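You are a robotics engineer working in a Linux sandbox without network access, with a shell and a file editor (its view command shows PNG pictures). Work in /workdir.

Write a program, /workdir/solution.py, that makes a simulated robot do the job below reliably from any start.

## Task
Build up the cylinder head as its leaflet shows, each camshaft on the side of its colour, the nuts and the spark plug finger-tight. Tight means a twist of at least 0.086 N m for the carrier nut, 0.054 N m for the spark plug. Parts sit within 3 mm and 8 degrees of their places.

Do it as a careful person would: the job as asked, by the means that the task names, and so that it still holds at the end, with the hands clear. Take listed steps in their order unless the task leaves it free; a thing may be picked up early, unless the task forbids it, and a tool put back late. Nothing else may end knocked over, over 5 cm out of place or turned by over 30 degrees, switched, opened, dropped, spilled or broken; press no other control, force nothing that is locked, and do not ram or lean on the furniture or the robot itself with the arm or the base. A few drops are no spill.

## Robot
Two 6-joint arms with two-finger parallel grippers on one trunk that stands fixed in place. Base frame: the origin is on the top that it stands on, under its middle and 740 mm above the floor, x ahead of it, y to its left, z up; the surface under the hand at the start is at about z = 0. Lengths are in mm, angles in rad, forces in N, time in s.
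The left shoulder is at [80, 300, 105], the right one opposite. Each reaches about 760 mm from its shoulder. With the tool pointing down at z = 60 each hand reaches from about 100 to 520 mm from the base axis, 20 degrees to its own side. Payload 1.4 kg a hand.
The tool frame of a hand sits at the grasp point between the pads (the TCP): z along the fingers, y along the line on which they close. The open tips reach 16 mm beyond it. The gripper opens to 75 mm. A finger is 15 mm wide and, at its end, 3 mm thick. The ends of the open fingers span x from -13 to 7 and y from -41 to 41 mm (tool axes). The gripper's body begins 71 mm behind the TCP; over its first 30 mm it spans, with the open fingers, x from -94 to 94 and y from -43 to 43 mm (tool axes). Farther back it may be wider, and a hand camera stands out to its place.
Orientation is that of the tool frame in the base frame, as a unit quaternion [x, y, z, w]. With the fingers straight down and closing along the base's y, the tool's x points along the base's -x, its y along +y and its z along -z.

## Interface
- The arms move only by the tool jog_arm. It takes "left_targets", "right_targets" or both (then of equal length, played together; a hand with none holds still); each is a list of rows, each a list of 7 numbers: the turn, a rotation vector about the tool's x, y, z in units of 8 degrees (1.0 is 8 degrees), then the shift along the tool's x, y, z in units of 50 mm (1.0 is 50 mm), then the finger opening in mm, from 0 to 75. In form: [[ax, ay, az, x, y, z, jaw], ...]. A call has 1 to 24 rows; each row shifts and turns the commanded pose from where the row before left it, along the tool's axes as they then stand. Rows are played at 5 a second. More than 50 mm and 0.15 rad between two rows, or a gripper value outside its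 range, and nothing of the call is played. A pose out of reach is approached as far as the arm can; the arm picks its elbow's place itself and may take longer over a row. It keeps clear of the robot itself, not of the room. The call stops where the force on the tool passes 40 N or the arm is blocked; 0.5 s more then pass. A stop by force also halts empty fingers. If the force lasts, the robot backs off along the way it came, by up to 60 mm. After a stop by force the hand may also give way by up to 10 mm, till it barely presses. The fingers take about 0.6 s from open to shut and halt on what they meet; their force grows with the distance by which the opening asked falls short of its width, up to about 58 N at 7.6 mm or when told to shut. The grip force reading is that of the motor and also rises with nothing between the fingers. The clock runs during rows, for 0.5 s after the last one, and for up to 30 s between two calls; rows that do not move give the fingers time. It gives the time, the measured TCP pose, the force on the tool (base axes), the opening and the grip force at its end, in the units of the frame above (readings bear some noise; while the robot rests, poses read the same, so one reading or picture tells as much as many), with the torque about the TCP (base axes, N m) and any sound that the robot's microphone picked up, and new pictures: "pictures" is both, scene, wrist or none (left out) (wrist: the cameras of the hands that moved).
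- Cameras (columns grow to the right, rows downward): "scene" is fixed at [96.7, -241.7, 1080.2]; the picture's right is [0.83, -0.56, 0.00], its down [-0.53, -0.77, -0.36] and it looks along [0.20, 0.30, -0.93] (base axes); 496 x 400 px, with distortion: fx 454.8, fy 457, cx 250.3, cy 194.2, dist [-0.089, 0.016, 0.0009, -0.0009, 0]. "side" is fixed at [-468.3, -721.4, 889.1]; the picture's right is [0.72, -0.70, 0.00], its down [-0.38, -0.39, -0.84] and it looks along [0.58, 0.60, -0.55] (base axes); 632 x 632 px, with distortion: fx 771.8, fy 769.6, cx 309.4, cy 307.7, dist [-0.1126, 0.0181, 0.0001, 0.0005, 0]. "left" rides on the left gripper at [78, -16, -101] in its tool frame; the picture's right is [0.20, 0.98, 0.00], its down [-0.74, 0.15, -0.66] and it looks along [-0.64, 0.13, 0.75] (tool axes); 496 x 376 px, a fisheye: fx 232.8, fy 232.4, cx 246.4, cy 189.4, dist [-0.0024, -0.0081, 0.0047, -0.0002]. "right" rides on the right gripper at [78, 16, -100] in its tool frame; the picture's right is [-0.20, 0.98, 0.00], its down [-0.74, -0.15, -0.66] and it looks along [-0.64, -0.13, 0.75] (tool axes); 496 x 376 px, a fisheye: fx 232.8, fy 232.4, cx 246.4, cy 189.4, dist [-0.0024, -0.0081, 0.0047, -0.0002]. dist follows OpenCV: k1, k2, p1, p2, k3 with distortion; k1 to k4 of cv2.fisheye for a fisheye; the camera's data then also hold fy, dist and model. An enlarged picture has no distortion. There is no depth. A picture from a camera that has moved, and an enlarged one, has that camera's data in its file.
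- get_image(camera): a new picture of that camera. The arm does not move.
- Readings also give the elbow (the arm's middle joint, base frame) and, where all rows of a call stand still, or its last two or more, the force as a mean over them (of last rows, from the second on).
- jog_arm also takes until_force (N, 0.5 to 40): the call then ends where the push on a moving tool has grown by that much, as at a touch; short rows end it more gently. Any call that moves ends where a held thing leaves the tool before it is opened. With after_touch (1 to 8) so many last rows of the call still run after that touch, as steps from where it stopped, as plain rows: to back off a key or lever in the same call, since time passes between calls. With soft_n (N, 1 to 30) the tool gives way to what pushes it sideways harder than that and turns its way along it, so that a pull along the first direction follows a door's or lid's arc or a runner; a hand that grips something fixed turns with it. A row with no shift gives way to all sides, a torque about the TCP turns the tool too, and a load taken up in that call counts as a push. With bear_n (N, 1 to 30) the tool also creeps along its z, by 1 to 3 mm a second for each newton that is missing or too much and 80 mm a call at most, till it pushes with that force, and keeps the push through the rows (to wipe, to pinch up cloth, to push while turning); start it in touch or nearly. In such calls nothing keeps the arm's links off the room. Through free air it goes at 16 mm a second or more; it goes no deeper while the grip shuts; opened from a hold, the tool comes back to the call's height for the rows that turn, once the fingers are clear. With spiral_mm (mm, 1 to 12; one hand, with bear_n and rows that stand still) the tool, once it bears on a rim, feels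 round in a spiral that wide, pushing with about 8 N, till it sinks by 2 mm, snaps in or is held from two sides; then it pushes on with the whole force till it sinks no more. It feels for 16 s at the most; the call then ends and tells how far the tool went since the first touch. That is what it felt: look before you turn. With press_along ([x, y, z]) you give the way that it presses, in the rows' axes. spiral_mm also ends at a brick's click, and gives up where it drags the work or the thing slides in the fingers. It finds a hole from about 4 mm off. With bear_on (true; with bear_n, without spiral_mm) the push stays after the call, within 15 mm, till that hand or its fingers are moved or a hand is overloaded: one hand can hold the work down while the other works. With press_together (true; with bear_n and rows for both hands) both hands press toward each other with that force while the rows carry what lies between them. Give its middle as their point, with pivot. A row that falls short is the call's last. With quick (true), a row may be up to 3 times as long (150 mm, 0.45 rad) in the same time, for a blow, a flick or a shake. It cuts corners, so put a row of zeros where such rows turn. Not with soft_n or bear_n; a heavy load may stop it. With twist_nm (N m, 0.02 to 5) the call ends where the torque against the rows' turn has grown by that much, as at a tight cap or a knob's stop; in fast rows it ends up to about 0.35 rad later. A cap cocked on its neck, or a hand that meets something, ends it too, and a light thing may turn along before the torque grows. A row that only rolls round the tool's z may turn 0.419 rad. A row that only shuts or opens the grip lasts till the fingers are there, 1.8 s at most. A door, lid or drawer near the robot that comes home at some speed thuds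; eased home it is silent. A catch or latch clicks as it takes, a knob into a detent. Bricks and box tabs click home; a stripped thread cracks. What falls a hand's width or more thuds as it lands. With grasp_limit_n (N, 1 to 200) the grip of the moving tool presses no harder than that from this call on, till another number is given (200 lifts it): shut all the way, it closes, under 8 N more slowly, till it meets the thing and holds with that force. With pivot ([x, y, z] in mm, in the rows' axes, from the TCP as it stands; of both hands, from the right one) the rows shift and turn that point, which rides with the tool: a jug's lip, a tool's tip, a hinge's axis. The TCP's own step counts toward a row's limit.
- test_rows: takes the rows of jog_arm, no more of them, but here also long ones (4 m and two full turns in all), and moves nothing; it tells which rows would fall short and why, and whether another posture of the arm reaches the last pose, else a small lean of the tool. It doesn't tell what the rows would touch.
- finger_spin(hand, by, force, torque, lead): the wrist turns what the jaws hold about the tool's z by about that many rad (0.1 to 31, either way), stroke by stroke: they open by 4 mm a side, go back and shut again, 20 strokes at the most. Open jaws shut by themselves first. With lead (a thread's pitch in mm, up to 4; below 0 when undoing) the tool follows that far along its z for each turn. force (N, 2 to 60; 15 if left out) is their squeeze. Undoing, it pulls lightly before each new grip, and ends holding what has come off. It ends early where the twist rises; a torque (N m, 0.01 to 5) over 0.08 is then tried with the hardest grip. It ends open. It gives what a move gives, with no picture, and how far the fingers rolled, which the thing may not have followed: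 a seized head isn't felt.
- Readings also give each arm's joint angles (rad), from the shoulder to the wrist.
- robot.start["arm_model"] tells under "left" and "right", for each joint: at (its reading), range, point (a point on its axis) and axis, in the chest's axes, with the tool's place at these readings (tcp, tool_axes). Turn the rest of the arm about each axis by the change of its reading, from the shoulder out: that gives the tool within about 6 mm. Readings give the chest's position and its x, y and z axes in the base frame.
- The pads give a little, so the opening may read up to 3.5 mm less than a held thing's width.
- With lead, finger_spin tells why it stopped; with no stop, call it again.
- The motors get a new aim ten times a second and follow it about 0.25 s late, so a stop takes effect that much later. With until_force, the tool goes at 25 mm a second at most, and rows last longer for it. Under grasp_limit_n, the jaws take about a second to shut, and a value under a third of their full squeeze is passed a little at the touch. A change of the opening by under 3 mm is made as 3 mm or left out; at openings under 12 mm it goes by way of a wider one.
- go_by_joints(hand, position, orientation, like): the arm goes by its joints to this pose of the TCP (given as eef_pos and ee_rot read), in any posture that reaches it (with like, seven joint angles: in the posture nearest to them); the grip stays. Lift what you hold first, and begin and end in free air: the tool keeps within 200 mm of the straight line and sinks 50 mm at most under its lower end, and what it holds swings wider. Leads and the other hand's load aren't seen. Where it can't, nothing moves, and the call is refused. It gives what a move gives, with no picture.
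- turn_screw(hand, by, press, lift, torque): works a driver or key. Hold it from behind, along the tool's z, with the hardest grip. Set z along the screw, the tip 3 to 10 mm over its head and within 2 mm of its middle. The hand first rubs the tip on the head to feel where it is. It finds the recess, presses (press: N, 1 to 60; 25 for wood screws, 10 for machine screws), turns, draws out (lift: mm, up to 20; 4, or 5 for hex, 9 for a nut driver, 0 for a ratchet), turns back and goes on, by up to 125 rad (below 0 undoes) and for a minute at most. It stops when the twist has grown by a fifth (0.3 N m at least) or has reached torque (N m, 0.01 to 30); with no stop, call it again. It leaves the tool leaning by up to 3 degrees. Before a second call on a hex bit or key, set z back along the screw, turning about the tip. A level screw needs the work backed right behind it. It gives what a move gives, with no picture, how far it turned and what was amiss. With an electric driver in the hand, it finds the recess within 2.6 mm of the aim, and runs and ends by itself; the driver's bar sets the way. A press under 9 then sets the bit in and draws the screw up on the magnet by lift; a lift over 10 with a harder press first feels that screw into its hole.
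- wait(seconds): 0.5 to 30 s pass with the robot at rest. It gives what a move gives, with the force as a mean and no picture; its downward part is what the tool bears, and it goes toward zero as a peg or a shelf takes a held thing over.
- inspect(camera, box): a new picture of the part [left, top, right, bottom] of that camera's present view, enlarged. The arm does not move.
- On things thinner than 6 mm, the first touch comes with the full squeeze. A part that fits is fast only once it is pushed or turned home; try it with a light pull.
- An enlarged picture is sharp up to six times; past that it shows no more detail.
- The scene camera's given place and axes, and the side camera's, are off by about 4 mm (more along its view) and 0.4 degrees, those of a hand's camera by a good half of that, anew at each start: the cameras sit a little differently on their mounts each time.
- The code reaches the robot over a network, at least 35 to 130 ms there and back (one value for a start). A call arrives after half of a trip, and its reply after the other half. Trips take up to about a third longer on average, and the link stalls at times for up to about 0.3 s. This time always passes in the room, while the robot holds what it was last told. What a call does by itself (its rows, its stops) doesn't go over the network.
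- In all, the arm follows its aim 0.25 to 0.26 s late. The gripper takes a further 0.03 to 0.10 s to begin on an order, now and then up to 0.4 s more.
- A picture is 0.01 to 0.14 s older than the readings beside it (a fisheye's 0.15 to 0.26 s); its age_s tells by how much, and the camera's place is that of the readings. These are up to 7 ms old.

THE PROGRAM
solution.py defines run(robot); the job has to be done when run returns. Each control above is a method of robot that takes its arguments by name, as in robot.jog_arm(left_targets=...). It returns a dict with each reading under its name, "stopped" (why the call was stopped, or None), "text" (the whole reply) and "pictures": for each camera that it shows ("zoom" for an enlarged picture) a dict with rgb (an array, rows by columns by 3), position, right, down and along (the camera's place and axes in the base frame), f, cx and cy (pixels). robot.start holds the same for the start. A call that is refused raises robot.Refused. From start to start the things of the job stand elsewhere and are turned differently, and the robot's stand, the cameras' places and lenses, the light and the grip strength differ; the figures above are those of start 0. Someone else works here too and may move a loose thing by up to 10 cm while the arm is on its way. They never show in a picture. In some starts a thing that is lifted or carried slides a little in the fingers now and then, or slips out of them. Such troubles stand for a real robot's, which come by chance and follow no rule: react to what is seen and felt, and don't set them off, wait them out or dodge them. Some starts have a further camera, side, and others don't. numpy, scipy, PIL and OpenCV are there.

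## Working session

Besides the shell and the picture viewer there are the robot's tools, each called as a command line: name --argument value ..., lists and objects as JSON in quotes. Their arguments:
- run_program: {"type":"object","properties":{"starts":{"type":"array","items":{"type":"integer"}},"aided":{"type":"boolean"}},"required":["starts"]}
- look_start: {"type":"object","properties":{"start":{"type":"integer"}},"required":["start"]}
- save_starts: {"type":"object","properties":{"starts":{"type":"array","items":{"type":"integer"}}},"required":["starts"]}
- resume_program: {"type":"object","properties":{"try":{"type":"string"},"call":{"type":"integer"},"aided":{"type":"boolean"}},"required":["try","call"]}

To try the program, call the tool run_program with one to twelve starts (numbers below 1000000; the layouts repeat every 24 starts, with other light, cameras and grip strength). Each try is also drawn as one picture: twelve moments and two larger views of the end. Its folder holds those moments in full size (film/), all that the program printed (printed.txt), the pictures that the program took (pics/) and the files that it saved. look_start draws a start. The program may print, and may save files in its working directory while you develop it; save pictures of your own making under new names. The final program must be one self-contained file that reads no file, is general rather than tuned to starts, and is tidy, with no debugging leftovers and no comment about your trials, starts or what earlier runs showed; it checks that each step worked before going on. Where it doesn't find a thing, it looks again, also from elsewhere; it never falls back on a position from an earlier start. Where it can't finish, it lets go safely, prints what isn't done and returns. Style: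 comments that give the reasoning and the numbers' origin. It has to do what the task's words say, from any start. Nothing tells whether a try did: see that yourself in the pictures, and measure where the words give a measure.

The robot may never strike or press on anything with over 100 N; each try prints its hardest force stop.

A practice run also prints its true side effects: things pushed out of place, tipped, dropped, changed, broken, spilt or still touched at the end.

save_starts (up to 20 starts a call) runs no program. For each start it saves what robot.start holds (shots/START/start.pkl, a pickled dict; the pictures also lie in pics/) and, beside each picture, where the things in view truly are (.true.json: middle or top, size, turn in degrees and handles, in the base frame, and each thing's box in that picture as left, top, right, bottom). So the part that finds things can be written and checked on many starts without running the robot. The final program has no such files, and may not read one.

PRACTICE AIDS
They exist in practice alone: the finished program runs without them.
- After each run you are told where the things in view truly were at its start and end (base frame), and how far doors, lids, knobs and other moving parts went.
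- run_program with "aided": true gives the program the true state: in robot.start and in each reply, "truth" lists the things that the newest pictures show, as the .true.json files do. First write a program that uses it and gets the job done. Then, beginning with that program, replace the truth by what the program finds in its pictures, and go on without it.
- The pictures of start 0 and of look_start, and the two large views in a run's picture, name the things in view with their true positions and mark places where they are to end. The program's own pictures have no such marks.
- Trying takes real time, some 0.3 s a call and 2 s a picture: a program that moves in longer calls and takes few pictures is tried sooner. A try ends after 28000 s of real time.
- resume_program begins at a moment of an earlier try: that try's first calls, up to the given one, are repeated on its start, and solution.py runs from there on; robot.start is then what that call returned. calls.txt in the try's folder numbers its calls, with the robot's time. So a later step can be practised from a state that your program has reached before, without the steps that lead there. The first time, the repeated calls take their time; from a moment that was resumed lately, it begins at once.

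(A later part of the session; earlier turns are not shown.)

```bash
cd /workdir; cat src/25_models* src/30_view*
```

```text
# ---------------------------------------------------------------------------
# The kit, measured from enlarged pictures. The head's frame lies on the table
# under the spark plug, x toward the INLET label, y toward the sprockets.
# ---------------------------------------------------------------------------
PLATE_HALF, PLATE_TOP, DECK_TOP = 88.0, 10.0, 60.0
VALVE_X, VALVE_Y, GUIDE_TOP, VALVE_TOP = 38.0, 19.0, 75.0, 79.3
BOSS_TOP = 73.0
WALL_Y, WALL_TOP = 52.0, 98.0
STUD_X, STUD_TOP = 61.0, 129.0
LOBE_BASE, LOBE_NOSE, LOBE_RISE = 13.7, 6.2, 13.9     # two radii, and how far their centres are apart
SIGNS = (-1, 1)


def head_shape():
    s = Shape(3.0)
    s.solids.append(Solid([(a * x, b * y, z) for a in SIGNS for b in SIGNS for z in (0, PLATE_TOP)
                           for x, y in ((PLATE_HALF, 82), (82, PLATE_HALF))]))
    s.box((-73, -62, 0), (73, 62, DECK_TOP))
    s.cylinder(np.eye(4), 12.8, DECK_TOP, BOSS_TOP, (False, True))
    s.arc(shift(z=BOSS_TOP), 5.3)
    saddle = 10.35
    for a in SIGNS:
        s.line((a * PLATE_HALF, -78, 9.4), (a * PLATE_HALF, 78, 9.4))
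        s.line((-78, a * PLATE_HALF, 9.4), (78, a * PLATE_HALF, 9.4))
        s.line(*[(a * x, y, DECK_TOP) for x, y in ((59, -25), (59, 25), (71, 25), (71, -25), (59, -25))])
        y0, y1 = a * WALL_Y - 8, a * WALL_Y + 8
        s.arc(shift(0, a * WALL_Y, WALL_TOP), 5.45)
        s.box((-71, y0, DECK_TOP), (71, y1, WALL_TOP - saddle))
        for x0, x1 in ((-71, -VALVE_X - saddle), (saddle - VALVE_X, VALVE_X - saddle), (VALVE_X + saddle, 71)):
            s.box((x0, y0, DECK_TOP), (x1, y1, WALL_TOP))
            s.line(*[(x, y, WALL_TOP) for x, y in ((x0, y0), (x1, y0), (x1, y1), (x0, y1), (x0, y0))])
        for b in SIGNS:
            s.cylinder(shift(b * STUD_X, a * WALL_Y), 3.85, WALL_TOP, STUD_TOP, (False, True))
            for y in (y0, y1):
                s.arc(shift(b * VALVE_X, y, WALL_TOP) @ rot_x(np.pi / 2), saddle, np.pi, 2 * np.pi)
            valve = shift(b * VALVE_X, a * VALVE_Y)
            s.cylinder(valve, 17.3, DECK_TOP, GUIDE_TOP, (False, True))
            s.arc(valve @ shift(z=GUIDE_TOP), 13.4)
            s.cylinder(valve, 9.45, VALVE_TOP - 3, VALVE_TOP, (False, True))
    return s


def tappet_shape(spacing):
    """Origin under the open end."""
    s = Shape(spacing)
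    s.cylinder(np.eye(4), 13.0, 0, 21.4)
    s.arc(shift(z=22), 12.5)
    return s


def dowel_shape(spacing):
    s = Shape(spacing)
    s.cylinder(np.eye(4), 5.0, 1.0, 22.8)
    for z in (0, 24):
        s.arc(shift(z=z), 3.8)
    s.prism(np.eye(4), 3.7, 0, 24)
    return s


def nut_shape(spacing):
    """Origin under the flange, two corners of the hexagon on x."""
    s = Shape(spacing)
    s.cylinder(np.eye(4), 8.1, 0, 1.6)
    s.extrusion(np.eye(4), polygon(7.4, 6), 1.6, 10.4)
    s.arc(shift(z=11), 4.85)
    return s


def plug_shape(spacing):
    """Origin at the end of the thread. The hexagon may stand any way, so it has no edges here."""
    s = Shape(spacing)
    s.cylinder(np.eye(4), 4.95, 0, 12.2, (True, False))
    s.cylinder(np.eye(4), 7.5, 12.2, 21.7, (True, False))
    s.prism(np.eye(4), 9.1, 21.7, 30.5)
    s.prism(np.eye(4), 5.3, 30.5, 65)
    s.cylinder(np.eye(4), 5.3, 35, 61, (False, False))
    for z in (39.75, 41.65):                     # the green ring
        s.arc(shift(z=z), 5.42)
    s.cylinder(np.eye(4), 3.0, 65.6, 72.6, (True, False))
    s.arc(shift(z=73), 2.6)
    return s


def carrier_shape(spacing):
    """Origin under the dowel hole, x along the bar."""
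    s = Shape(spacing)
    length, width, top, saddle = 69.7, 7.7, 18.0, 10.4
    s.box((-length, -width, 0), (length, width, top))
    s.line(*[(a * length, b * width, top) for a, b in ((1, 1), (1, -1), (-1, -1), (-1, 1), (1, 1))])
    s.arc(shift(z=top), 5.55)
    for a in SIGNS:
        s.arc(shift(a * STUD_X, 0, top), 4.65)
        s.line((a * length, -width, 0), (a * length, width, 0))
        for x in (9.0, 52.4):                    # where the machined pads end
            s.line(*[(a * x, b * width, z) for b, z in ((-1, 0), (-1, top), (1, top), (1, 0))])
        for y in (-width, width):
            s.arc(shift(a * VALVE_X, y) @ rot_x(np.pi / 2), saddle, 0, np.pi)
            s.line((a * length, y, 0), (a * (VALVE_X + saddle), y, 0))
            s.line((0, y, 0), (a * (VALVE_X - saddle), y, 0))
    return s


def camshaft_shape(spacing, any_roll=False):
    """Origin midway between the journals, y toward the sprocket, z toward the lobes' noses.

    With any_roll it has only those edges that stay as it rolls about its axis.
    """
    s = Shape(spacing)
    axis = rot_x(-np.pi / 2) @ rot_z(-np.pi / 2)
    for radius, y0, y1 in ((8.0, -64, 70.3), (10.0, -61, -43.4), (8.3, -5.6, 5.6),
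                           (12.5, 40.8, 42.5), (10.0, 43.4, 61), (12.5, 61.9, 63.6)):
        s.cylinder(axis, radius, y0, y1)
    base, nose, rise = LOBE_BASE, LOBE_NOSE, LOBE_RISE
    flank = np.arccos((base - nose) / rise)
    lobe = [(base * np.cos(a), base * np.sin(a)) for a in np.linspace(flank, 2 * np.pi - flank, 14)]
    lobe += [(rise + nose * np.cos(a), nose * np.sin(a)) for a in np.linspace(-flank, flank, 7)]
    for y in (-VALVE_Y, VALVE_Y):
        s.cylinder(axis, base, y - 6, y + 6, (any_roll, any_roll))
        if not any_roll:
            s.extrusion(axis, lobe, y - 6, y + 6, uprights=False)
    s.prism(axis, 6.0, 76.2, 80)
    if any_roll:
        s.cylinder(axis, 24.0, 70.3, 76.2)
        return s
    s.prism(axis, 25.5, 70.3, 76.2, 24)
    for y in (70.3, 76.2):
        for a, b in polygon(15.1, 4, np.pi / 4):
            s.arc(axis @ shift(a, b, y), 4.2)
    return s


def rectangle(half_x, half_y):
    return [(-half_x, -half_y), (half_x, -half_y), (half_x, half_y), (-half_x, half_y)]


def rack_shape(spacing):
    """The camshafts' rest: a plate with four V-blocks."""
    s = Shape(spacing)
    s.extrusion(np.eye(4), rectangle(66, 66), 0, 6, uprights=False)
    for a, b, c in itertools.product(SIGNS, repeat=3):
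        s.extrusion(shift(a * 42, b * 52) @ rot_x(np.pi / 2),
                    [(0, 6), (c * 17, 6), (c * 17, 31), (c * 11, 31), (0, 19.5)], -6, 6)
    return s


def stand_shape(spacing):
    """The spark plug's stand: two plates with three bosses."""
    s = Shape(spacing)
    s.extrusion(np.eye(4), rectangle(56, 19), 0, 6, uprights=False)
    s.extrusion(np.eye(4), rectangle(52, 15), 6, 11, uprights=False)
    for x in (-38, 0, 38):
        s.cylinder(shift(x), 11.6, 11, 23, (False, True))
        s.arc(shift(x, 0, 23), 5.4)
    return s


# The fingers are flat blades. Each row is a height (tool z), how far the blade reaches back
# there (tool x) and its thickness; the front edge stays at x = 6.6.
TIP_Z, BLADE_FRONT = 15.5, 6.6
BLADE = ((TIP_Z, -6.5, 2.4), (-10, -28.5, 6.9), (-31, -52, 15.5), (-46, -82, 22), (-62, -94, 23))


@lru_cache(maxsize=None)
def hand_shape(gap):
    """The gripper at an opening, in its tool frame."""
    s = Shape(1.5)
    for side in SIGNS:
        def place(x, out, z):
            return x, side * (gap / 2 + out), z
        for rows in zip(BLADE, BLADE[1:]):
            s.solids.append(Solid([place(x, out, z) for z, back, thick in rows
                                   for x in (back, BLADE_FRONT) for out in (0, thick)]))
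        s.line(place(6.7, 2.13, 14.8), place(6.7, 6.5, -8.2))
        s.line(place(6.7, 9.15, -17.2), place(6.7, 18.95, -39.2))
        s.line(place(-5, 0, TIP_Z), place(5, 0, TIP_Z))
        s.line(place(-6.7, 0, 14.8), place(-25.3, 0, -9.2))
    s.box((-96, -44, -101), (10, 44, -60))
    s.box((-80, -36, -260), (-8, 36, -101))
    return s


@lru_cache(maxsize=None)
def camera_solid(name):
    """The hand's camera and its stalk, which stand out on the tool's +x side."""
    y = -16 if name == "left" else 16
    cube = [(78 + a, y + b, -105 + c) for a in (-18, 18) for b in (-18, 18) for c in (-18, 18)]
    return Solid(cube + [(-20, b, c) for b in (-10, 10) for c in (-101, -125)])

# ---------------------------------------------------------------------------
# Pictures, and fitting shapes to their edges.
# ---------------------------------------------------------------------------
def camera_pose(picture):
    axes = np.array([picture["right"], picture["down"], picture["along"]], float).T
    u, _, vt = np.linalg.svd(axes)
    return pose(u @ vt, picture["position"])


class View:
    """An enlarged picture (a pinhole view) and the best known pose of its camera."""
    DIRECTIONS = 12

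    def __init__(self, picture, camera, screens=()):
        self.rgb = np.asarray(picture["rgb"])
        self.f = float(picture["f"])
        self.centre = np.array([picture["cx"], picture["cy"]], float)
        self.size = np.array(self.rgb.shape[1::-1])
        self.camera = camera
        self.screens = list(screens)          # (shape, pose) of what may stand in the way
        # The root evens out the contrast of edges in shadow and in light.
        tone = cv2.GaussianBlur(np.sqrt(self.rgb.astype(np.float32) * 255), (0, 0), 0.7)
        self.gx = cv2.Scharr(tone, cv2.CV_32F, 1, 0, scale=1 / 32)
        self.gy = cv2.Scharr(tone, cv2.CV_32F, 0, 1, scale=1 / 32)
        self._maps = {}

    @cached_property
    def halved(self):
        half = self.size // 2
        cx, cy = (self.centre - 0.5) / 2
        rgb = cv2.resize(self.rgb[:2 * half[1], :2 * half[0]], half, interpolation=cv2.INTER_AREA)
        return View({"rgb": rgb, "f": self.f / 2, "cx": cx, "cy": cy}, self.camera, self.screens)

    def project(self, points):
        local = apply(inv(self.camera), points)
        return self.centre + self.f * local[..., :2] / np.maximum(local[..., 2:], 1e-3)

    def inside(self, pixels, margin=2):
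        return ((pixels >= margin) & (pixels <= self.size - 1 - margin)).all(axis=-1)

    def ray(self, pixels):
        xy = (np.asarray(pixels, float) - self.centre) / self.f
        return unit(np.concatenate([xy, np.ones_like(xy[..., :1])], axis=-1)) @ self.camera[:3, :3].T

    def on_plane(self, pixels, z):
        eye, ray = self.camera[:3, 3], self.ray(pixels)
        return eye + ray * (z - eye[2]) / np.minimum(ray[..., 2:], -1e-3)

    def scale(self, point):
        """Pixels to the millimetre at a point."""
        return self.f / max(apply(inv(self.camera), point)[2], 1e-3)

    def colours(self, points, measure):
        """A measure of the colour at each of some points; 0 outside the picture."""
        pixels = self.project(np.reshape(points, (1, -1, 3))).astype(np.float32)
        return measure(cv2.remap(self.rgb, pixels, None, cv2.INTER_LINEAR)[0])

    def unhidden(self, points, grow=1.0):
        seen = np.ones(len(points), bool)
        for shape, T in self.screens:
            back = inv(T)
            seen &= ~shape.hides(apply(back, self.camera[:3, 3]), apply(back, points), grow)
        return seen

    def outline(self, shape, T):
        """A shape's visible edge samples: own points, pixels, and normals in the picture."""
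        points, tangents = shape.edges(apply(inv(T), self.camera[:3, 3]))
        world = apply(T, points)
        pixels = self.project(world)
        along = unit(self.project(world + 0.1 * tangents @ T[:3, :3].T) - pixels)
        keep = self.inside(pixels)
        keep[keep] = self.unhidden(world[keep])
        return points[keep], pixels[keep], along[keep, ::-1] * (1, -1)

    def _slopes(self, pixels):
        flat = pixels.reshape(len(pixels), -1, 2).astype(np.float32)
        return [cv2.remap(g, flat, None, cv2.INTER_LINEAR).reshape(*pixels.shape[:-1], 3)
                for g in (self.gx, self.gy)]

    def nearest_edges(self, pixels, normals, reach):
        """For each sample the offset of the best edge along its normal, and its strength (0..1)."""
        steps = np.arange(-reach - 0.5, reach + 0.75, 0.5)
        tangents = normals[:, ::-1] * (-1, 1)
        grid = (pixels[:, None, None] + steps[:, None, None] * normals[:, None, None]
                + np.array([-1.5, 0, 1.5])[:, None] * tangents[:, None, None])
        gx, gy = (g.mean(axis=2) for g in self._slopes(grid))
        across = norm(gx * normals[:, None, :1] + gy * normals[:, None, 1:])
        along = norm(gx * tangents[:, None, :1] + gy * tangents[:, None, 1:])
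        before, at, after = across[:, :-2], across[:, 1:-1], across[:, 2:]
        # An edge counts by how far its slope across outweighs twice its slope along;
        # the grain of the pictures reaches about 2.
        clear = np.maximum(at - 2 * along[:, 1:-1] - 1.5, 0)
        strength = np.where((at >= before) & (at > after), clear / (clear + 4), 0)
        best = np.argmax(strength * np.exp(-0.5 * (steps[1:-1] / (0.7 * reach)) ** 2), axis=1)
        i = np.arange(len(best)), best
        bend = np.minimum(before[i] - 2 * at[i] + after[i], -1e-6)
        return steps[1:-1][best] + np.clip(0.25 * (before[i] - after[i]) / bend, -0.5, 0.5), strength[i]

    def support(self, shape, T, within=0.3):
        """The share of a shape's visible samples with an edge within so many mm, and their count."""
        _, pixels, normals = self.outline(shape, T)
        if len(pixels) < 8:
            return 0.0, len(pixels)
        reach = max(1.0, round(2 * within * self.scale(T[:3, 3])) / 2)
        _, strength = self.nearest_edges(pixels, normals, reach)
        return float(np.minimum(strength / 0.4, 1).mean()), len(pixels)

    def edge_maps(self, spread):
        """For each direction, how much better an edge of it is near a pixel than is usual there."""
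        if spread not in self._maps:
            maps = []
            xx, xy, yy = ((a * b).sum(axis=2) for a, b in
                          ((self.gx, self.gx), (self.gx, self.gy), (self.gy, self.gy)))
            disc = cv2.getStructuringElement(cv2.MORPH_ELLIPSE, (2 * spread + 1,) * 2)
            for k in range(self.DIRECTIONS):
                c, s = np.cos(k * np.pi / self.DIRECTIONS), np.sin(k * np.pi / self.DIRECTIONS)
                across = np.maximum(c * c * xx + 2 * c * s * xy + s * s * yy, 0)
                clear = np.maximum(np.sqrt(across) - 2 * np.sqrt(np.maximum(xx + yy - across, 0)) - 1.5, 0)
                near = cv2.GaussianBlur(cv2.dilate(clear / (clear + 4), disc), (0, 0), 0.5 + spread / 2)
                maps.append(near - 0.7 * cv2.blur(near, (12 * spread + 9,) * 2))
            self._maps[spread] = np.array(maps)
        return self._maps[spread]

    def slide(self, shape, T, reach, spread):
        """How well the outline fits at each shift of up to reach pixels: an array, rows down."""
        _, pixels, normals = self.outline(shape, T)
        score = np.zeros((2 * reach + 1,) * 2, np.float32)
        maps = self.edge_maps(spread)
        kinds = np.round(np.arctan2(normals[:, 1], normals[:, 0]) * self.DIRECTIONS / np.pi).astype(int)
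        for (x, y), kind in zip(np.round(pixels).astype(int), kinds % self.DIRECTIONS):
            x0, y0 = max(x - reach, 0), max(y - reach, 0)
            part = maps[kind, y0:y + reach + 1, x0:x + reach + 1]
            x0, y0 = x0 - x + reach, y0 - y + reach
            score[y0:y0 + part.shape[0], x0:x0 + part.shape[1]] += part
        return score / max(len(pixels), 8)


def peaks(score, count, apart):
    """The best local maxima of a score map as (value, (x, y) from the map's middle)."""
    tops = np.argwhere(score >= cv2.dilate(score, np.ones((2 * apart + 1,) * 2, np.uint8)))
    values = score[tuple(tops.T)]
    return [(float(values[i]), tops[i, ::-1] - np.array(score.shape[::-1]) // 2)
            for i in np.argsort(-values)[:count]]


def doubt(T, spread, frame=None):
    """Covariance of a pose in its own axes, from three shifts and three turns in another frame's."""
    if frame is None:
        frame = pose(None, T[:3, 3])
    rel = inv(T) @ frame
    carry = np.zeros((6, 6))
    carry[:3, :3] = carry[3:, 3:] = rel[:3, :3]
    carry[:3, 3:] = np.cross(rel[:3, 3], rel[:3, :3].T).T
    return carry @ np.diag(np.square(spread)) @ carry.T


def fit(views, shape, T, covariance, reaches, start=None):
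    """Move a shape onto the edges in some views.

    T is where it is expected and covariance how far off that may be; reaches are the distances
    in mm over which edges are sought, round by round. Gives the pose and its information matrix
    from the pictures alone.
    """
    prior = np.linalg.inv(covariance)
    now = T if start is None else start
    information = np.zeros((6, 6))
    for reach in reaches:
        slopes, misses, weights, widths = [], [], [], []
        for view in views:
            points, pixels, normals = view.outline(shape, now)
            if len(points) < 6:
                continue
            in_pixels = max(1.5, round(2 * reach * view.scale(now[:3, 3])) / 2)
            miss, strength = view.nearest_edges(pixels, normals, in_pixels)
            to_camera = inv(view.camera) @ now
            local = apply(to_camera, points)
            pull = np.c_[normals, -(normals * local[:, :2]).sum(axis=1) / local[:, 2]]
            pull = (pull * view.f / local[:, 2:]) @ to_camera[:3, :3]
            slopes.append(np.c_[pull, np.cross(points, pull)])
            misses.append(miss)
            weights.append(strength)
            widths.append(np.full(len(miss), max(0.5, in_pixels / 4)))
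        if not slopes:
            break
        slopes, misses, weights, widths = map(np.concatenate, (slopes, misses, weights, widths))
        off, step = to_step(inv(T) @ now), np.zeros(6)
        for slack in (4, 2, 1, 1, 1):
            w = weights / (1 + ((misses - slopes @ step) / (slack * widths)) ** 2) ** 2 / (2 * widths) ** 2
            information = slopes.T @ (slopes * w[:, None])
            step = np.linalg.solve(information + prior, slopes.T @ (w * misses) - prior @ off)
        now = now @ from_step(step)
    return now, information



def search(view, shape, guesses, reach, covariance, anchor=(0, 0, 0), level=True, keep=4, fine=True):
    """Find a shape within reach (mm) of one of some poses: (support, pose, information), best first.

    The outline is slid over the picture and the best few places are fitted. With level the
    shape slides at its height, else square to the line of sight. anchor is its middle.
    """
    found, eye = [], view.camera[:3, 3]
    for T in guesses:
        middle = apply(T, anchor)
        scale = view.scale(middle)
        spread = int(np.clip(round(0.6 * scale), 1, 4))
        for value, offset in peaks(view.slide(shape, T, int(reach * scale) + 1, spread), keep, 2 * spread + 1):
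            pixel = view.project(middle) + offset
            moved = view.on_plane(pixel, middle[2]) if level else eye + view.ray(pixel) * norm(middle - eye)
            found.append((value, shift(*(moved - middle)) @ T, max(1.0, 2.5 / scale)))
    results = []
    for _, T, wide in sorted(found, key=lambda f: -f[0])[:keep]:
        reaches = wide * np.array([2, 1.5, 1, 0.6, 0.4, 0.3] if fine else [1.5, 1, 0.6])
        T, information = fit([view], shape, T, covariance(T), reaches)
        results.append((view.support(shape, T)[0], T, information))
    return sorted(results, key=lambda r: -r[0])


def raw_pixels(lens, local):
    """Where points in a camera's frame lie in its plain, distorted picture."""
    off_axis, k = norm(local[..., :2])[..., None] + 1e-9, lens["dist"]
    if lens["model"] == "fisheye":
        a = np.arctan2(off_axis, local[..., 2:])
        radius = a * (1 + k[0] * a ** 2 + k[1] * a ** 4 + k[2] * a ** 6 + k[3] * a ** 8)
    else:
        a = np.minimum(off_axis / np.maximum(local[..., 2:], 1e-3), 1.2)
        radius = a * (1 + k[0] * a ** 2 + k[1] * a ** 4)
    return local[..., :2] / off_axis * radius * (lens["f"], lens["fy"]) + (lens["cx"], lens["cy"])


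def enlarge(robot, name, camera, point, radius):
    """An enlarged picture of a ball round a point, or None if little of it is in view."""
    lens = robot.start["pictures"][name]
    local = apply(inv(camera), point)
    across = turn_onto(EZ, unit(local))[:3, :2]
    rim = raw_pixels(lens, local + polygon(radius, 16) @ across.T)
    size = lens["rgb"].shape[1::-1]
    low, high = np.clip(rim.min(axis=0), 0, size), np.clip(rim.max(axis=0) + 1, 0, size)
    if local[2] <= 0 or (high - low < np.maximum(0.4 * np.ptp(rim, axis=0), 12)).any():
        return None
    return robot.inspect(camera=name, box=[int(v) for v in (*low, *high)])["pictures"]["zoom"]
```

```bash
cd /workdir; cat src/40_arm* src/45_space* src/50_calib*
```

```text
# ---------------------------------------------------------------------------
# The arms. Joints, in this order: base, shoulder, elbow, wrist pitch, wrist
# side, roll. Link lengths and ranges are those of robot.start["arm_model"].
# ---------------------------------------------------------------------------
JOINT_LOW = np.array([-2.58, -1.535, 0.40, -1.535, -1.535, -2.059])
JOINT_HIGH = np.array([2.58, 2.059, 3.054, 1.535, 1.535, 2.059])
SHOULDER_OUT, UPPER_ARM, WRIST_LINK = 20.0, 264.0, 74.0
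FOREARM, FOREARM_BEND = math.hypot(60, 245), math.atan2(60, 245)
TCP_FROM_WRIST = np.array([44.0, 0.0, 166.3])
# A joint rests short of its command by its friction: half widths of that dead band (rad).
DEAD_BAND = np.array([12, 24, 21, 22, 22, 16]) * 1e-3
HOLD = 0.5                                        # share of it kept at rest, to keep the gears in mesh
JOINT_MARGIN = 0.05                               # leaves room for the command to lead the joint
STEP_NOISE = 2.0e-3                               # how exactly a joint can be stepped (rad)
# A link trails its motor by this share of the motor's lag, the base by its gears' play at most.
GIVE = np.array([0.7, 0.04, 0.04, 0.04, 0.15, 0.12])
MOST_GIVE = np.array([4, 10, 10, 10, 20, 20]) * 1e-3
SHOULDER_FLEX = 7.5e-3                            # further sag with the upper arm level (rad)


class Trouble(Exception):
    """A step did not work as planned."""


def link_frames(q, base):
    """The frame after each joint, and last the tool's."""
    frames = [shift(*base) @ rot_z(q[0])]
    for step in (shift(SHOULDER_OUT) @ rot_y(q[1]), shift(z=UPPER_ARM) @ rot_y(q[2]),
                 shift(-60, 0, 245) @ rot_y(q[3]), shift(z=WRIST_LINK) @ rot_x(q[4]), rot_z(q[5]),
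                 shift(*TCP_FROM_WRIST)):
        frames.append(frames[-1] @ step)
    return frames


def forward(q, base):
    return link_frames(q, base)[-1]


def inverse(T, base):
    """The joints for a tool pose, elbow up, or None where the arm is too short."""
    x, y, z = T[:3, 3] - T[:3, :3] @ TCP_FROM_WRIST - base
    turn = math.atan2(y, x)
    local = rot_z(-turn)[:3, :3] @ T[:3, :3]
    pitch = math.atan2(local[0, 2], local[2, 2]) % (2 * math.pi)
    out = math.hypot(x, y) - SHOULDER_OUT - WRIST_LINK * math.sin(pitch)
    up = z - WRIST_LINK * math.cos(pitch)
    c = (out * out + up * up - UPPER_ARM ** 2 - FOREARM ** 2) / (2 * UPPER_ARM * FOREARM)
    if abs(c) > 1:
        return None
    bend = math.acos(c)
    shoulder = math.atan2(out, up) - math.atan2(FOREARM * math.sin(bend), UPPER_ARM + FOREARM * c)
    elbow = bend + FOREARM_BEND
    return np.array([turn, shoulder, elbow, pitch - shoulder - elbow,
                     -math.asin(np.clip(local[1, 2], -1, 1)), math.atan2(local[1, 0], local[1, 1])])


def jacobian(q, base, point):
    """Shift of a point of the tool, and the tool's turn, for each joint (base axes)."""
    frames = link_frames(q, base)
    axes = [F[:3, k] for F, k in zip(frames, (2, 1, 1, 1, 0, 2))]
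    return np.array([np.r_[np.cross(a, point - F[:3, 3]), a] for F, a in zip(frames, axes)]).T


def tool_down(point, yaw=0.0, lean=0.0):
    """A tool pose: the fingers point down and lean toward the direction yaw, away from the camera."""
    return shift(*point) @ rot_z(yaw) @ rot_y(np.pi - lean)


class Arm:
    """One arm: what it was told, what it reads, and where its hand truly is."""

    def __init__(self, robot, name):
        self.robot, self.name = robot, name
        start = robot.start
        self.base = np.r_[start["arm_model"][name]["point"][0][:2], start["chest position"][2]].round()
        self.offsets = np.zeros(6)                # true joint angles less the read ones
        self.centre, self.width = np.zeros(6), DEAD_BAND.copy()     # command less reading, at rest
        self.way = np.zeros(6)                    # the way each joint was last driven
        self.command = None                       # as joints; aim is the same as a pose
        self.read(start)
        self.command, self.aim, self.sure = self.q, forward(self.q, self.base), False
        self.jaw = min(self.gap, 75.0)
        self.mount = inv(forward(self.q, self.base)) @ camera_pose(start["pictures"][name])
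        self.held = None                          # (shape, its pose in the tool frame)

    def read(self, reply):
        angles = reply[self.name + "_joint angles"]
        side = -1 if self.name == "left" else 1
        q = np.array([side * angles[0], angles[1], angles[3], angles[4],
                      side * (angles[5] - np.pi / 2), side * angles[6]])
        # The angles are good to 0.6 mrad and the tool's place to 0.2 mm; both are made use of.
        T = forward(q, self.base)
        slopes = jacobian(q, self.base, T[:3, 3])[:3] * 0.6e-3
        q += 0.6e-3 * slopes.T @ np.linalg.solve(slopes @ slopes.T + 0.2 ** 2 * np.eye(3),
                                                 reply[self.name + "_eef_pos"] - T[:3, 3])
        if self.command is not None:
            q -= np.clip(GIVE * (self.command - q), -MOST_GIVE, MOST_GIVE)
        self.q, self.gap, self.reply = q, reply[self.name + "_finger_gap"], reply

    # -- where the hand truly is -------------------------------------------------------------
    @staticmethod
    def sagged(q):
        return q + np.array([0, SHOULDER_FLEX * math.sin(q[1]), 0, 0, 0, 0])

    def pose_at(self, q):
        return forward(self.sagged(q) + self.offsets, self.base)

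    @property
    def pose(self):
        return self.pose_at(self.q)

    def joints_for(self, T, margin=JOINT_MARGIN):
        """The readings at which the tool truly has this pose, or None if it is out of reach."""
        q = inverse(T, self.base)
        if q is None:
            return None
        q = 2 * q - self.sagged(q) - self.offsets
        return q if (q > JOINT_LOW + margin).all() and (q < JOINT_HIGH - margin).all() else None

    def azimuth(self, point):
        return math.atan2(point[1] - self.base[1], point[0] - self.base[0])

    # -- commands ----------------------------------------------------------------------------
    def anchor(self):
        """Make the command exactly known again. The hand must be in free air."""
        q = np.clip(self.q + self.centre, JOINT_LOW + 0.02, JOINT_HIGH - 0.02)
        T = forward(q, self.base)
        try:
            reply = self.robot.go_by_joints(hand=self.name, position=T[:3, 3].round(1).tolist(),
                                            orientation=Rotation.from_matrix(T[:3, :3]).as_quat().tolist())
        except self.robot.Refused:
            return
        self.command, self.aim, self.sure = q, T, not reply["stopped"]
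        self.read(reply)

    def rows(self, commands, jaws):
        """The rows for some joint commands, a long one split, and the commanded pose they end at."""
        rows, here, before = [], self.aim, self.command
        for q, jaw in zip(commands, jaws):
            whole = to_step(inv(here) @ forward(q, self.base))
            n = int(max(norm(whole[:3]) / 45, norm(whole[3:]) / 0.14)) + 1
            for k in range(1, n + 1):
                step = to_step(inv(here) @ forward(before + (q - before) * k / n, self.base))
                # The robot rounds each row to 0.1 mm; so must this account, or it would drift.
                step = np.r_[step[:3].round(1), step[3:].round(4)]
                rows.append([*(step[3:] / (8 * DEG)).tolist(), *(step[:3] / 50).tolist(), float(jaw)])
                here = here @ from_step(step)
            before = q
        return rows, here

    def play(self, commands, jaws=None, **options):
        """Play joint commands, a row each."""
        commands = [np.clip(q, JOINT_LOW + 0.004, JOINT_HIGH - 0.004) for q in commands]
        jaws = jaws or [self.jaw] * len(commands)
        rows, self.aim = self.rows(commands, jaws)
        self.command, self.jaw = commands[-1], jaws[-1]
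        for k in range(0, len(rows), 24):
            reply = self.robot.jog_arm(**{self.name + "_targets": rows[k:k + 24]}, **options)
            self.read(reply)
            if reply["stopped"] or "out of reach" in reply["text"]:
                self.lose_count(reply)
                if reply["stopped"] or k + 24 < len(rows):
                    raise Trouble(f"the {self.name} arm was stopped: {reply['stopped'] or 'out of reach'}")

    def lose_count(self, reply):
        """After a stop or a row that fell short, the command is only known to be near the reading."""
        self.command, self.sure = None, False
        self.read(reply)
        self.command = self.q + (0 if reply["stopped"] else self.centre + HOLD * self.way * self.width)
        self.aim = forward(self.command, self.base)

    def leading(self, path):
        """Commands that lead each joint along a path by its dead band, and the last ways driven."""
        commands, driven, before = [], np.zeros(6), self.q
        for q in path:
            moves = np.abs(q - before) > 7e-4
            driven = np.where(moves, np.sign(q - before), driven)
            before = np.where(moves, q, before)
            commands.append(q + self.centre + np.where(driven, driven, HOLD * self.way) * self.width)
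        return commands, driven

    def follow(self, path, free=True):
        """Move through joint angles, a row each. In free air the dead bands are learnt."""
        before = self.q
        commands, driven = self.leading(path)
        self.way = np.where(driven, driven, self.way)
        # Three more rows let the arm arrive; then the lead is eased, or the joints would creep on.
        self.play(commands + commands[-1:] * 2 + [path[-1] + self.centre + HOLD * self.way * self.width])
        if free and self.sure:
            moved = np.abs(self.q - before) > 1.5e-3
            # A joint that stuck needs a little more than it was given.
            short = np.where(moved, np.clip(path[-1] - self.q, -0.03, 0.03), driven * 2.5e-3) * (driven != 0)
            self.centre += np.where(moved, 0.4, 0.7) * short
            self.width = np.clip(self.width + 0.25 * driven * short, 0.6 * DEAD_BAND, 1.6 * DEAD_BAND)

    def line(self, goal, step=12.0, start=None):
        """Joint readings along a straight line to a true pose, easing out; None if out of reach."""
        start = self.pose if start is None else start
        whole = to_step(inv(start) @ goal)
        n = int(max(norm(whole[:3]) / step, norm(whole[3:]) / (step / 150))) + 1
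        shares = [k / n for k in range(1, n)] + ([1 - 0.3 / n] if n > 1 else []) + [1]
        path = [self.joints_for(start @ from_step(whole * share), 0.02) for share in shares]
        return None if any(q is None for q in path) else path

    def move(self, goal, step=12.0, free=True):
        path = self.line(goal, step)
        if path is None:
            raise Trouble(f"the {self.name} arm cannot reach along a line")
        self.follow(path, free)

    def error(self, goal, point):
        """What a point of the tool (tool frame) and the tool's turn lack of a pose, in base axes."""
        now = self.pose
        return np.r_[apply(goal, point) - apply(now, point), to_step(goal @ inv(now))[3:]]

    def correction(self, goal, point, limits):
        """The joint step that best makes up an error.

        Each joint that is moved lands a little off, so only those are moved that are worth it:
        in the end just the wrist, whose levers are short.
        """
        lack = self.error(goal, point) / limits
        slopes = jacobian(self.q + self.offsets, self.base, apply(self.pose, point)) / limits[:, None]
        best = np.inf, None
        for count in range(1, 7):
            for joints in map(list, itertools.combinations(range(6), count)):
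                step = np.zeros(6)
                step[joints] = np.linalg.lstsq(slopes[:, joints], lack, rcond=None)[0]
                cost = norm(lack - slopes @ step) ** 2 + ((STEP_NOISE * slopes[:, joints]) ** 2).sum()
                if cost < best[0] and (np.abs(self.q + step - (JOINT_LOW + JOINT_HIGH) / 2)
                                       < (JOINT_HIGH - JOINT_LOW) / 2 - 0.02).all():
                    best = cost, step
        if best[1] is None:
            raise Trouble(f"the {self.name} arm is at a joint's limit")
        return best[1]

    def settle(self, goal, point, sideways, height, tilt=1.0 * DEG, turn=1.5 * DEG, tries=8):
        """Bring a point of the tool to where a pose has it. Tells whether that came within the limits."""
        limits = np.array([sideways, sideways, height, tilt, tilt, turn])
        for _ in range(tries):
            lack = self.error(goal, point) / limits
            if max(norm(lack[:2]), abs(lack[2]), norm(lack[3:5]), abs(lack[5])) <= 1:
                return True
            self.follow([self.q + self.correction(goal, point, limits)])
        return False

    def relax(self):
        """Command the middle of every dead band, so that the arm bears on nothing."""
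        self.play([self.q + self.centre])

    def grip(self, opening, **options):
        self.play([self.command] * 2, [opening] * 2, **options)

    # -- the camera --------------------------------------------------------------------------
    @property
    def camera(self):
        return self.pose @ self.mount

    def look(self, point, radius):
        """An enlarged view of a ball round a point, or None if the camera does not see it."""
        picture = enlarge(self.robot, self.name, self.camera, point, radius)
        if picture is None:
            return None
        tool = self.pose
        view = View(picture, tool @ self.mount, [(hand_shape(round(self.gap)), tool)])
        view.tool, view.links = tool, self.sagged(self.q)
        return view


# ---------------------------------------------------------------------------
# Keeping clear of things, and ways through the free space.
# ---------------------------------------------------------------------------
class Thing:
    """A shape at a pose."""

    def __init__(self, shape, T):
        self.shape, self.pose = shape, T


class Space:
    """What a hand has to keep clear of: things as clouds of points, big plain ones as solids."""
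    ENOUGH = 20.0                                 # clearances are not worked out beyond this

    def __init__(self, things, blocks):
        self.cloud = np.vstack([apply(t.pose, t.shape.skin) for t in things])
        self.blocks = blocks

    def near(self, point, radius=330.0):
        part = Space.__new__(Space)
        part.cloud, part.blocks = self.cloud[norm(self.cloud - point) < radius], self.blocks
        return part

    def clearance(self, solids, T):
        """The least distance from solids, given in the frame T, to anything but the table."""
        corners = np.vstack([solid.corners for solid in solids])
        world = apply(T, corners)
        least = min([self.ENOUGH] + [block.distance(world).min() for block in self.blocks])
        points = self.cloud[self.cloud[:, 2] > world[:, 2].min() - least]
        points = apply(inv(T), points)
        points = points[((points > corners.min(axis=0) - least) & (points < corners.max(axis=0) + least)).all(axis=1)]
        for solid in solids:
            close = points[((points > solid.low - least) & (points < solid.high + least)).all(axis=1)]
            if len(close):
                least = min(least, solid.distance(close).min())
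        return least


def hand_solids(arm, gap):
    return hand_shape(round(gap)).solids + [camera_solid(arm.name)]


def lowest(solids, T):
    return min(apply(T, solid.corners)[:, 2].min() for solid in solids)


def moving_solids(arm):
    """The hand and what it holds, in the tool frame."""
    solids = hand_solids(arm, max(arm.gap, arm.jaw))
    if arm.held:
        shape, T = arm.held
        solids = solids + [Solid(apply(T, shape.corners))]
    return solids


def lifted(arm, T, rise):
    """Joints for a pose raised by so much, with the tool leaning outward as far as the reach demands."""
    T = shift(z=rise) @ T
    place = shift(*T[:3, 3]) @ rot_z(arm.azimuth(T[:3, 3]))
    for lean in np.arange(0, 70, 4) * DEG:
        q = arm.joints_for(place @ rot_y(-lean) @ inv(place) @ T)
        if q is not None:
            return q
    return None


def joint_line(arm, a, b, step):
    """Rows from one set of joints to another, so that the tool goes at most step mm in each."""
    marks = [forward(a + (b - a) * k / 4, arm.base) for k in range(5)]
    steps = np.array([to_step(inv(A) @ B) for A, B in zip(marks, marks[1:])])
    n = int(4 * max(norm(steps[:, :3]).max() / step, norm(steps[:, 3:]).max() / (step / 280))) + 1
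    return [a + (b - a) * k / n for k in range(1, n + 1)]


def route(arm, goal, space):
    """Rows of joints to goal: up, across and down, no higher than it takes to pass over everything."""
    solids = moving_solids(arm)

    def room(q):
        T = arm.pose_at(q)
        return min(space.clearance(solids, T), lowest(solids, T))

    ends = [(q, arm.pose_at(q)) for q in (arm.q, goal)]
    # The arm trails a quick move by up to a centimetre; near its ends it goes slowly.
    needs = [min(8.0, room(q) - 1.0) for q, _ in ends]
    for height in (0, 45, 75, 110, 150, 190, 230):
        tops = [q if lowest(solids, T) >= height else lifted(arm, T, height - lowest(solids, T)) for q, T in ends]
        if any(q is None for q in tops):
            continue
        legs = ((arm.q, tops[0], needs[0]), (tops[0], tops[1], 14.0), (tops[1], goal, needs[1]))
        if all(room(q) >= need for a, b, need in legs for q in joint_line(arm, a, b, 16.0)):
            rows = []
            for (a, b, _), step in zip(legs, (24.0, 36.0, 20.0)):
                if np.abs(b - a).max() > 1e-4:
                    leg = joint_line(arm, a, b, step)
                    last = leg[-2] if len(leg) > 1 else a
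                    rows += leg[:-1] + [0.3 * last + 0.7 * b, b]
            return rows or [goal]
    raise Trouble(f"the {arm.name} arm has no clear way")


# ---------------------------------------------------------------------------
# Calibration. The hand and its camera lie some degrees off the readings, as
# if each joint's zero were off; views of the head tell by how much.
# ---------------------------------------------------------------------------
OFFSET_SPREAD = np.array([8, 10, 10, 20, 40, 60]) * 1e-3
HEAD_MIDDLE = (0, 0, 75)


def find_mount(arm):
    """Place the camera in the tool frame by how it sees its own open fingers."""
    view = arm.look(apply(arm.pose, (0, 0, 2)), 58)
    view.screens = []
    found = search(view, hand_shape(round(arm.gap)), [view.tool], 6,
                   lambda T: doubt(T, [3, 3, 3, 1e-4, 1e-4, 1e-4]), (0, 0, 10), level=False)
    support, T, _ = found[0]
    if support > 0.6:
        arm.mount = inv(T) @ view.tool @ arm.mount
    return support > 0.6


def solve_offsets(arm, sightings, head, head_spread):
    """Fit an arm's offsets to (link angles, head in the tool frame) pairs; gives the head's pose too."""
    # A single view is good to about 0.4 mm and 0.1 degree, the joints' play included.
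    noise = np.array([0.4, 0.4, 0.4, 0.002, 0.002, 0.002])

    def placed(x):
        return head @ shift(x[6], x[7]) @ rot_z(x[8])

    def misses(x):
        return np.concatenate([to_step(inv(forward(links + x[:6], arm.base)) @ placed(x) @ inv(seen)) / noise
                               for links, seen in sightings] + [x / spread])

    spread = np.r_[OFFSET_SPREAD, head_spread]
    x = least_squares(misses, np.r_[arm.offsets, 0, 0, 0], x_scale=spread, loss="soft_l1", f_scale=2.0).x
    arm.offsets = x[:6]
    return placed(x)
```

```bash
cd /workdir; cat src/55_kinds* src/60_survey*
```

```text
# ---------------------------------------------------------------------------
# The kinds of parts: how each can lie, how it can be held, how it is seated.
# ---------------------------------------------------------------------------
SPINS = [rot_z(k * 15 * DEG) for k in range(24)]
ANY_SPIN = [(0.0, T) for T in SPINS]
# Far off, the fingers have to lean outward; close to the arm's foot, inward.
PITCHES = (0.1, 0.25, 0.4, 0.55, 0.7, 0.85, -0.1, -0.3, -0.45, -0.6, -0.75)
UPSIDE_DOWN, ON_ITS_SIDE = rot_y(np.pi), rot_y(np.pi / 2)


class Grasp:
    """The tool's pose in a part's frame, the width it closes on, and how much less it is liked."""

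    def __init__(self, T, width, cost=0.0):
        self.pose, self.width, self.cost = T, width, cost


def pinch(floor, pitch):
    """A pinch across y, the fingers pitched toward x, their lowest corner at the height floor."""
    return tool_down((0, 0, floor + BLADE_FRONT * abs(math.sin(pitch))), 0, pitch) @ shift(z=-TIP_Z)


def upright_grasps(floor, width):
    return [Grasp(pinch(floor, pitch), width, 3 * (pitch - 0.2) ** 2) for pitch in PITCHES]


def camshaft_grasps():
    """Pinches of a lobe, from any side of it and with the camera toward either end."""
    grasps = []
    for roll in np.arange(-15, 15) * 12 * DEG:
        # The jaws meet the base circle, or on one side the nose.
        nose = -LOBE_RISE * math.sin(roll)
        low, high = min(-LOBE_BASE, nose - LOBE_NOSE), max(LOBE_BASE, nose + LOBE_NOSE)
        floor = -7.0 if high - low < 2 * LOBE_BASE + 0.1 else min(-7.0, LOBE_RISE * math.cos(roll) - 3.5)
        for y, side, pitch in itertools.product((VALVE_Y, -VALVE_Y), SIGNS, (0.0, 0.2, 0.4)):
            T = rot_y(roll) @ shift((low + high) / 2, y) @ rot_z(side * np.pi / 2) @ pinch(floor, pitch)
            # The lobe nearer the sprocket is nearer the centre of mass.
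            grasps.append(Grasp(T, high - low, pitch + (y < 0) * 1.5 + (high - low - 2 * LOBE_BASE) / 5))
    return grasps


class Kind:
    """What all parts of a kind share.

    shape and outline are a fine and a quick model; turns leave a part as it was; seatings are
    the (cost, turn) with which it may sit in its seat; entry is how far above that seat it
    first meets the head; thread is (how far it screws down, its pitch).
    """

    def __init__(self, name, count, shape, outline, middle, grasps=(), turns=(np.eye(4),), seatings=(),
                 entry=0.0, thread=None):
        self.name, self.count, self.shape, self.outline = name, count, shape, outline
        self.middle, self.radius = np.array(middle, float), norm(shape.corners - middle).max()
        self.grasps, self.turns, self.seatings, self.entry, self.thread = grasps, turns, seatings, entry, thread
        self.rests, self.falls = [], []

    def rest(self, turn=np.eye(4), period=0, raised=0.0, fallen=False):
        """Add a way to lie, which looks the same again after period degrees about the vertical."""
        corners = apply(turn, self.shape.corners)
        x, y, _ = apply(turn, self.middle)
        (self.falls if fallen else self.rests).append(
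            (shift(-x, -y, raised - corners[:, 2].min()) @ turn, period * DEG))
        return self


TAPPET = Kind("tappet", 4, tappet_shape(1.5), tappet_shape(2.5), (0, 0, 11), upright_grasps(14.0, 26.0),
              SPINS, ANY_SPIN, 17.5).rest()
PLUG = Kind("spark plug", 1, plug_shape(1.5), plug_shape(2.5), (0, 0, 36), upright_grasps(47.0, 10.6),
            SPINS, ANY_SPIN, 10.8, (6.0, 1.0)).rest(raised=11.0)
DOWEL = Kind("dowel", 2, dowel_shape(1.0), dowel_shape(1.5), (0, 0, 12), upright_grasps(13.5, 10.0),
             SPINS, ANY_SPIN, 11.0).rest()
CARRIER = Kind("carrier", 2, carrier_shape(2.0), carrier_shape(4.0), (0, 0, 9), upright_grasps(4.0, 18.0),
               SPINS[::12], ANY_SPIN[::12], 31.0).rest(period=180)
NUT = Kind("nut", 4, nut_shape(1.0), nut_shape(1.5), (0, 0, 5.5), upright_grasps(3.2, 12.8),
           SPINS[::4], ANY_SPIN, 13.0, (8.1, 1.25)).rest(period=60)
# Rolled over, a camshaft is set in as near to upright as the hand can turn it, and taken again.
CAMSHAFT = Kind("camshaft", 2, camshaft_shape(2.0), camshaft_shape(4.0, any_roll=True), (0, 8, 0), camshaft_grasps(),
                seatings=[(8.0 * (k != 0) + 1.5 * abs(k), rot_y(k * 12 * DEG)) for k in range(-10, 11)], entry=13.0)
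CAMSHAFT.rest(rot_x(6.6 * DEG), period=360).rest(period=360, raised=8.5)
RACK = Kind("camshaft rest", 1, rack_shape(3.0), rack_shape(5.0), (0, 0, 10)).rest(period=180)
STAND = Kind("plug stand", 1, stand_shape(2.0), stand_shape(4.0), (0, 0, 12)).rest(period=180)
KINDS = (RACK, CAMSHAFT, CARRIER, STAND, PLUG, TAPPET, NUT, DOWEL)         # the largest first


class Part(Thing):
    def __init__(self, kind, T, support=1.0, colour=None):
        super().__init__(kind.shape, T)
        self.kind, self.support, self.colour = kind, support, colour

    @property
    def middle(self):
        return apply(self.pose, self.kind.middle)


# ---------------------------------------------------------------------------
# Finding things.
# ---------------------------------------------------------------------------
HEAD = head_shape()
# The head is bolted to its bench, so the bench's fittings are given in the head's frame: the
# bench top, the gearbox kit's mat, and the feet of the two leaflets, which lean back by 30 degrees.
BENCH_LOW, BENCH_HIGH = np.array([-400, -460]), np.array([330, 315])
MAT = (-158, -900), (128, -313)
LEAFLETS = ((198, -230), (360, 205)), ((198, -900), (360, -375))


def on_bench(head, point, margin=0.0):
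    """Whether a point is over the free bench top or the head's plate, at least margin inside."""
    xy = apply(inv(head), point)[:2]
    taken = (MAT, *LEAFLETS, ((-68, -60), (68, 60)))
    return (np.minimum(xy - BENCH_LOW, BENCH_HIGH - xy).min() > margin
            and all(np.maximum(low - xy, xy - high).max() > margin for low, high in taken))


def bench_shape():
    s = Shape(10.0)
    for (x0, y0), (x1, y1) in LEAFLETS:
        s.solids.append(Solid([(x, y, z) for y in (y0, y1) for x, z in ((x0, 0), (x1 - 7, 270), (x1, 0))]))
    s.box((*MAT[0], 0), (*MAT[1], 55))
    s.box((-60, -640, 0), (60, -480, 200))        # the gearbox shaft that stands on the mat
    return s


BENCH = bench_shape()


class FixedCamera:
    def __init__(self, robot, name):
        self.robot, self.name = robot, name
        self.camera = camera_pose(robot.start["pictures"][name])

    def look(self, point, radius):
        picture = enlarge(self.robot, self.name, self.camera, point, radius)
        return picture and View(picture, self.camera)


def grid(xs, ys, z=0.0):
    return np.stack([*np.meshgrid(xs, ys, indexing="ij"), np.full((len(xs), len(ys)), z)], axis=-1)


def blueness(rgb):
    """From -1 for pure red to 1 for pure blue; the 30 quiets the grain in the dark."""
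    rgb = np.asarray(rgb, float)
    return (rgb[..., 2] - rgb[..., 0]) / (rgb[..., 2] + rgb[..., 0] + 30)


def blue_places(eye):
    """Where within the arms' reach a camera sees something like the head's blue base plate."""
    picture = eye.robot.get_image(camera=eye.name)["pictures"][eye.name]
    points = grid(np.arange(100, 701, 5), np.arange(-750, 751, 5), PLATE_TOP)
    pixels = raw_pixels(picture, apply(inv(eye.camera), points)).astype(np.float32)
    blue = np.clip(blueness(cv2.remap(picture["rgb"], pixels, None, cv2.INTER_LINEAR)) - 0.15, 0, 0.15)
    # Only the plate's border shows: between squares of about 195 and 115 mm.
    score = cv2.boxFilter(blue, -1, (39, 39), normalize=False) - cv2.boxFilter(blue, -1, (23, 23), normalize=False)
    middle = np.array(score.shape) // 2
    return [points[tuple(middle + offset[::-1])]
            for value, offset in peaks(cv2.GaussianBlur(score, (0, 0), 3).astype(np.float32), 3, 20) if value > 1]


def label_balance(view, head):
    """Above 0 where the label on the head's +x side is the bluer one."""
    return sum(a * view.colours(apply(head, grid(a * np.arange(61, 70, 2), np.arange(-22, 23, 4), DECK_TOP)),
                                blueness).mean() for a in SIGNS)


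def spot_head(eye):
    """The head's pose as one camera sees it, or None."""
    for place in blue_places(eye):
        view = eye.look(place + (0, 0, 50), 190)
        if view is None:
            continue
        guesses = [shift(*place[:2]) @ rot_z(a * DEG) for a in range(-88, 92, 4)]
        support, head, _ = search(view, HEAD, guesses, 70, lambda T: doubt(T, [15, 15, 0.1, 0.002, 0.002, 0.06]),
                                  HEAD_MIDDLE)[0]
        print("HEAD", eye.name, round(support, 2), head[:2, 3].round(), round(heading(head) / DEG, 1), round(label_balance(view, head), 2))
        if support > 0.45:
            return head if label_balance(view, head) > 0 else head @ rot_z(np.pi)
    return None


def tiles(eye, points, radius):
    """Middles of as few enlarged pictures of this radius as show all of some points that are in view."""
    lens = eye.robot.start["pictures"][eye.name]
    local = apply(inv(eye.camera), points)
    pixels = raw_pixels(lens, local)
    shown = (local[:, 2] > 0) & ((pixels > 4) & (pixels < np.array(lens["rgb"].shape[1::-1]) - 4)).all(axis=1)
    points, pixels = points[shown], pixels[shown]
    # The pictures overlap, so that a thing on a border is whole in one of them.
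    covers = np.abs(pixels[:, None] - pixels).max(axis=2, initial=0) < 0.85 * radius * lens["f"] / norm(local[shown])[:, None]
    left, middles = np.ones(len(points), bool), []
    while left.any():
        # Points that few pictures can show count for more, or they would be left for pictures of their own.
        best = np.argmax(covers[:, left] @ (1.0 / covers[:, left].sum(axis=0)) ** 2)
        middles.append(points[best])
        left &= ~covers[best]
    return middles


def lying_doubt(T, kind, sideways, height, tilt, turn):
    """Covariance of a part that lies somewhere, turning about its middle."""
    return doubt(T, [sideways, sideways, height, tilt, tilt, turn], shift(*apply(T, kind.middle)))


def sweep(view, kind, rests, head):
    """All places in a view that look like a part of this kind in one of some ways to lie."""
    # Large things are sought in a smaller picture, where fewer headings have to be tried.
    small = view.halved if kind.radius > 30 else view
    eye, found = view.camera[:3, 3], []
    # Within about 5 degrees of a line of sight a thing looks the same, so a template is slid no farther.
    cells = np.ceil(small.size / small.f / (0.3 if kind.radius > 30 else 0.18)).astype(int)
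    for cell in itertools.product(*map(range, cells)):
        pixel = (np.array(cell) + 0.5) * small.size / cells
        place = small.on_plane(pixel, 0)
        if not on_bench(head, place, -norm(small.on_plane(pixel + 0.5 * small.size / cells, 0) - place)):
            continue
        scale = small.scale(place)
        spread = int(np.clip(round(scale * (3.0 if kind.radius > 30 else 0.8)), 1, 3))
        guesses = [shift(*small.on_plane(pixel, apply(T, kind.middle)[2])[:2]) @ rot_z(a) @ T for T, period in rests
                   for a in np.linspace(0, period, 1 + int(period * kind.radius * scale / (3 * spread)), endpoint=False)]
        scores = np.array([small.slide(kind.outline, T, int((small.size / cells).max() / 2) + 2, spread) for T in guesses])
        for value, offset in peaks(scores.max(axis=0), 4, int(6 * scale) + 1):
            if value > 0.17:
                x, y = offset + scores.shape[1] // 2
                found.append((value, guesses[np.argmax(scores[:, y, x])], pixel + offset))
    parts, tried = [], []
    for value, T, pixel in sorted(found, key=lambda f: -f[0])[:2 * kind.count + 6]:
        middle = apply(T, kind.middle)
        place = small.on_plane(pixel, middle[2] + PLATE_TOP)
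        if kind.radius > 30 or np.abs(apply(inv(head), place)[:2]).max() > PLATE_HALF:
            place = small.on_plane(pixel, middle[2])
        if not on_bench(head, place) or any(norm(place - other) < 6 for other in tried):
            continue
        tried.append(place)
        T = shift(*(place - middle)) @ T
        loose = (4.0, 0.06) if kind is CAMSHAFT else (0.1, 0.002)
        T, _ = fit([view], kind.outline, T, lying_doubt(T, kind, 4, *loose, 0.15),
                   (4, 3, 2, 1.5, 1) if kind.radius > 30 else (1.5, 1, 0.7))
        support, count = view.support(kind.outline, T, 0.6)
        share = count / len(kind.outline.edges(apply(inv(T), eye))[0])
        parts.append(Part(kind, T, support))
        parts[-1].value, parts[-1].share = value, share
    return parts
```

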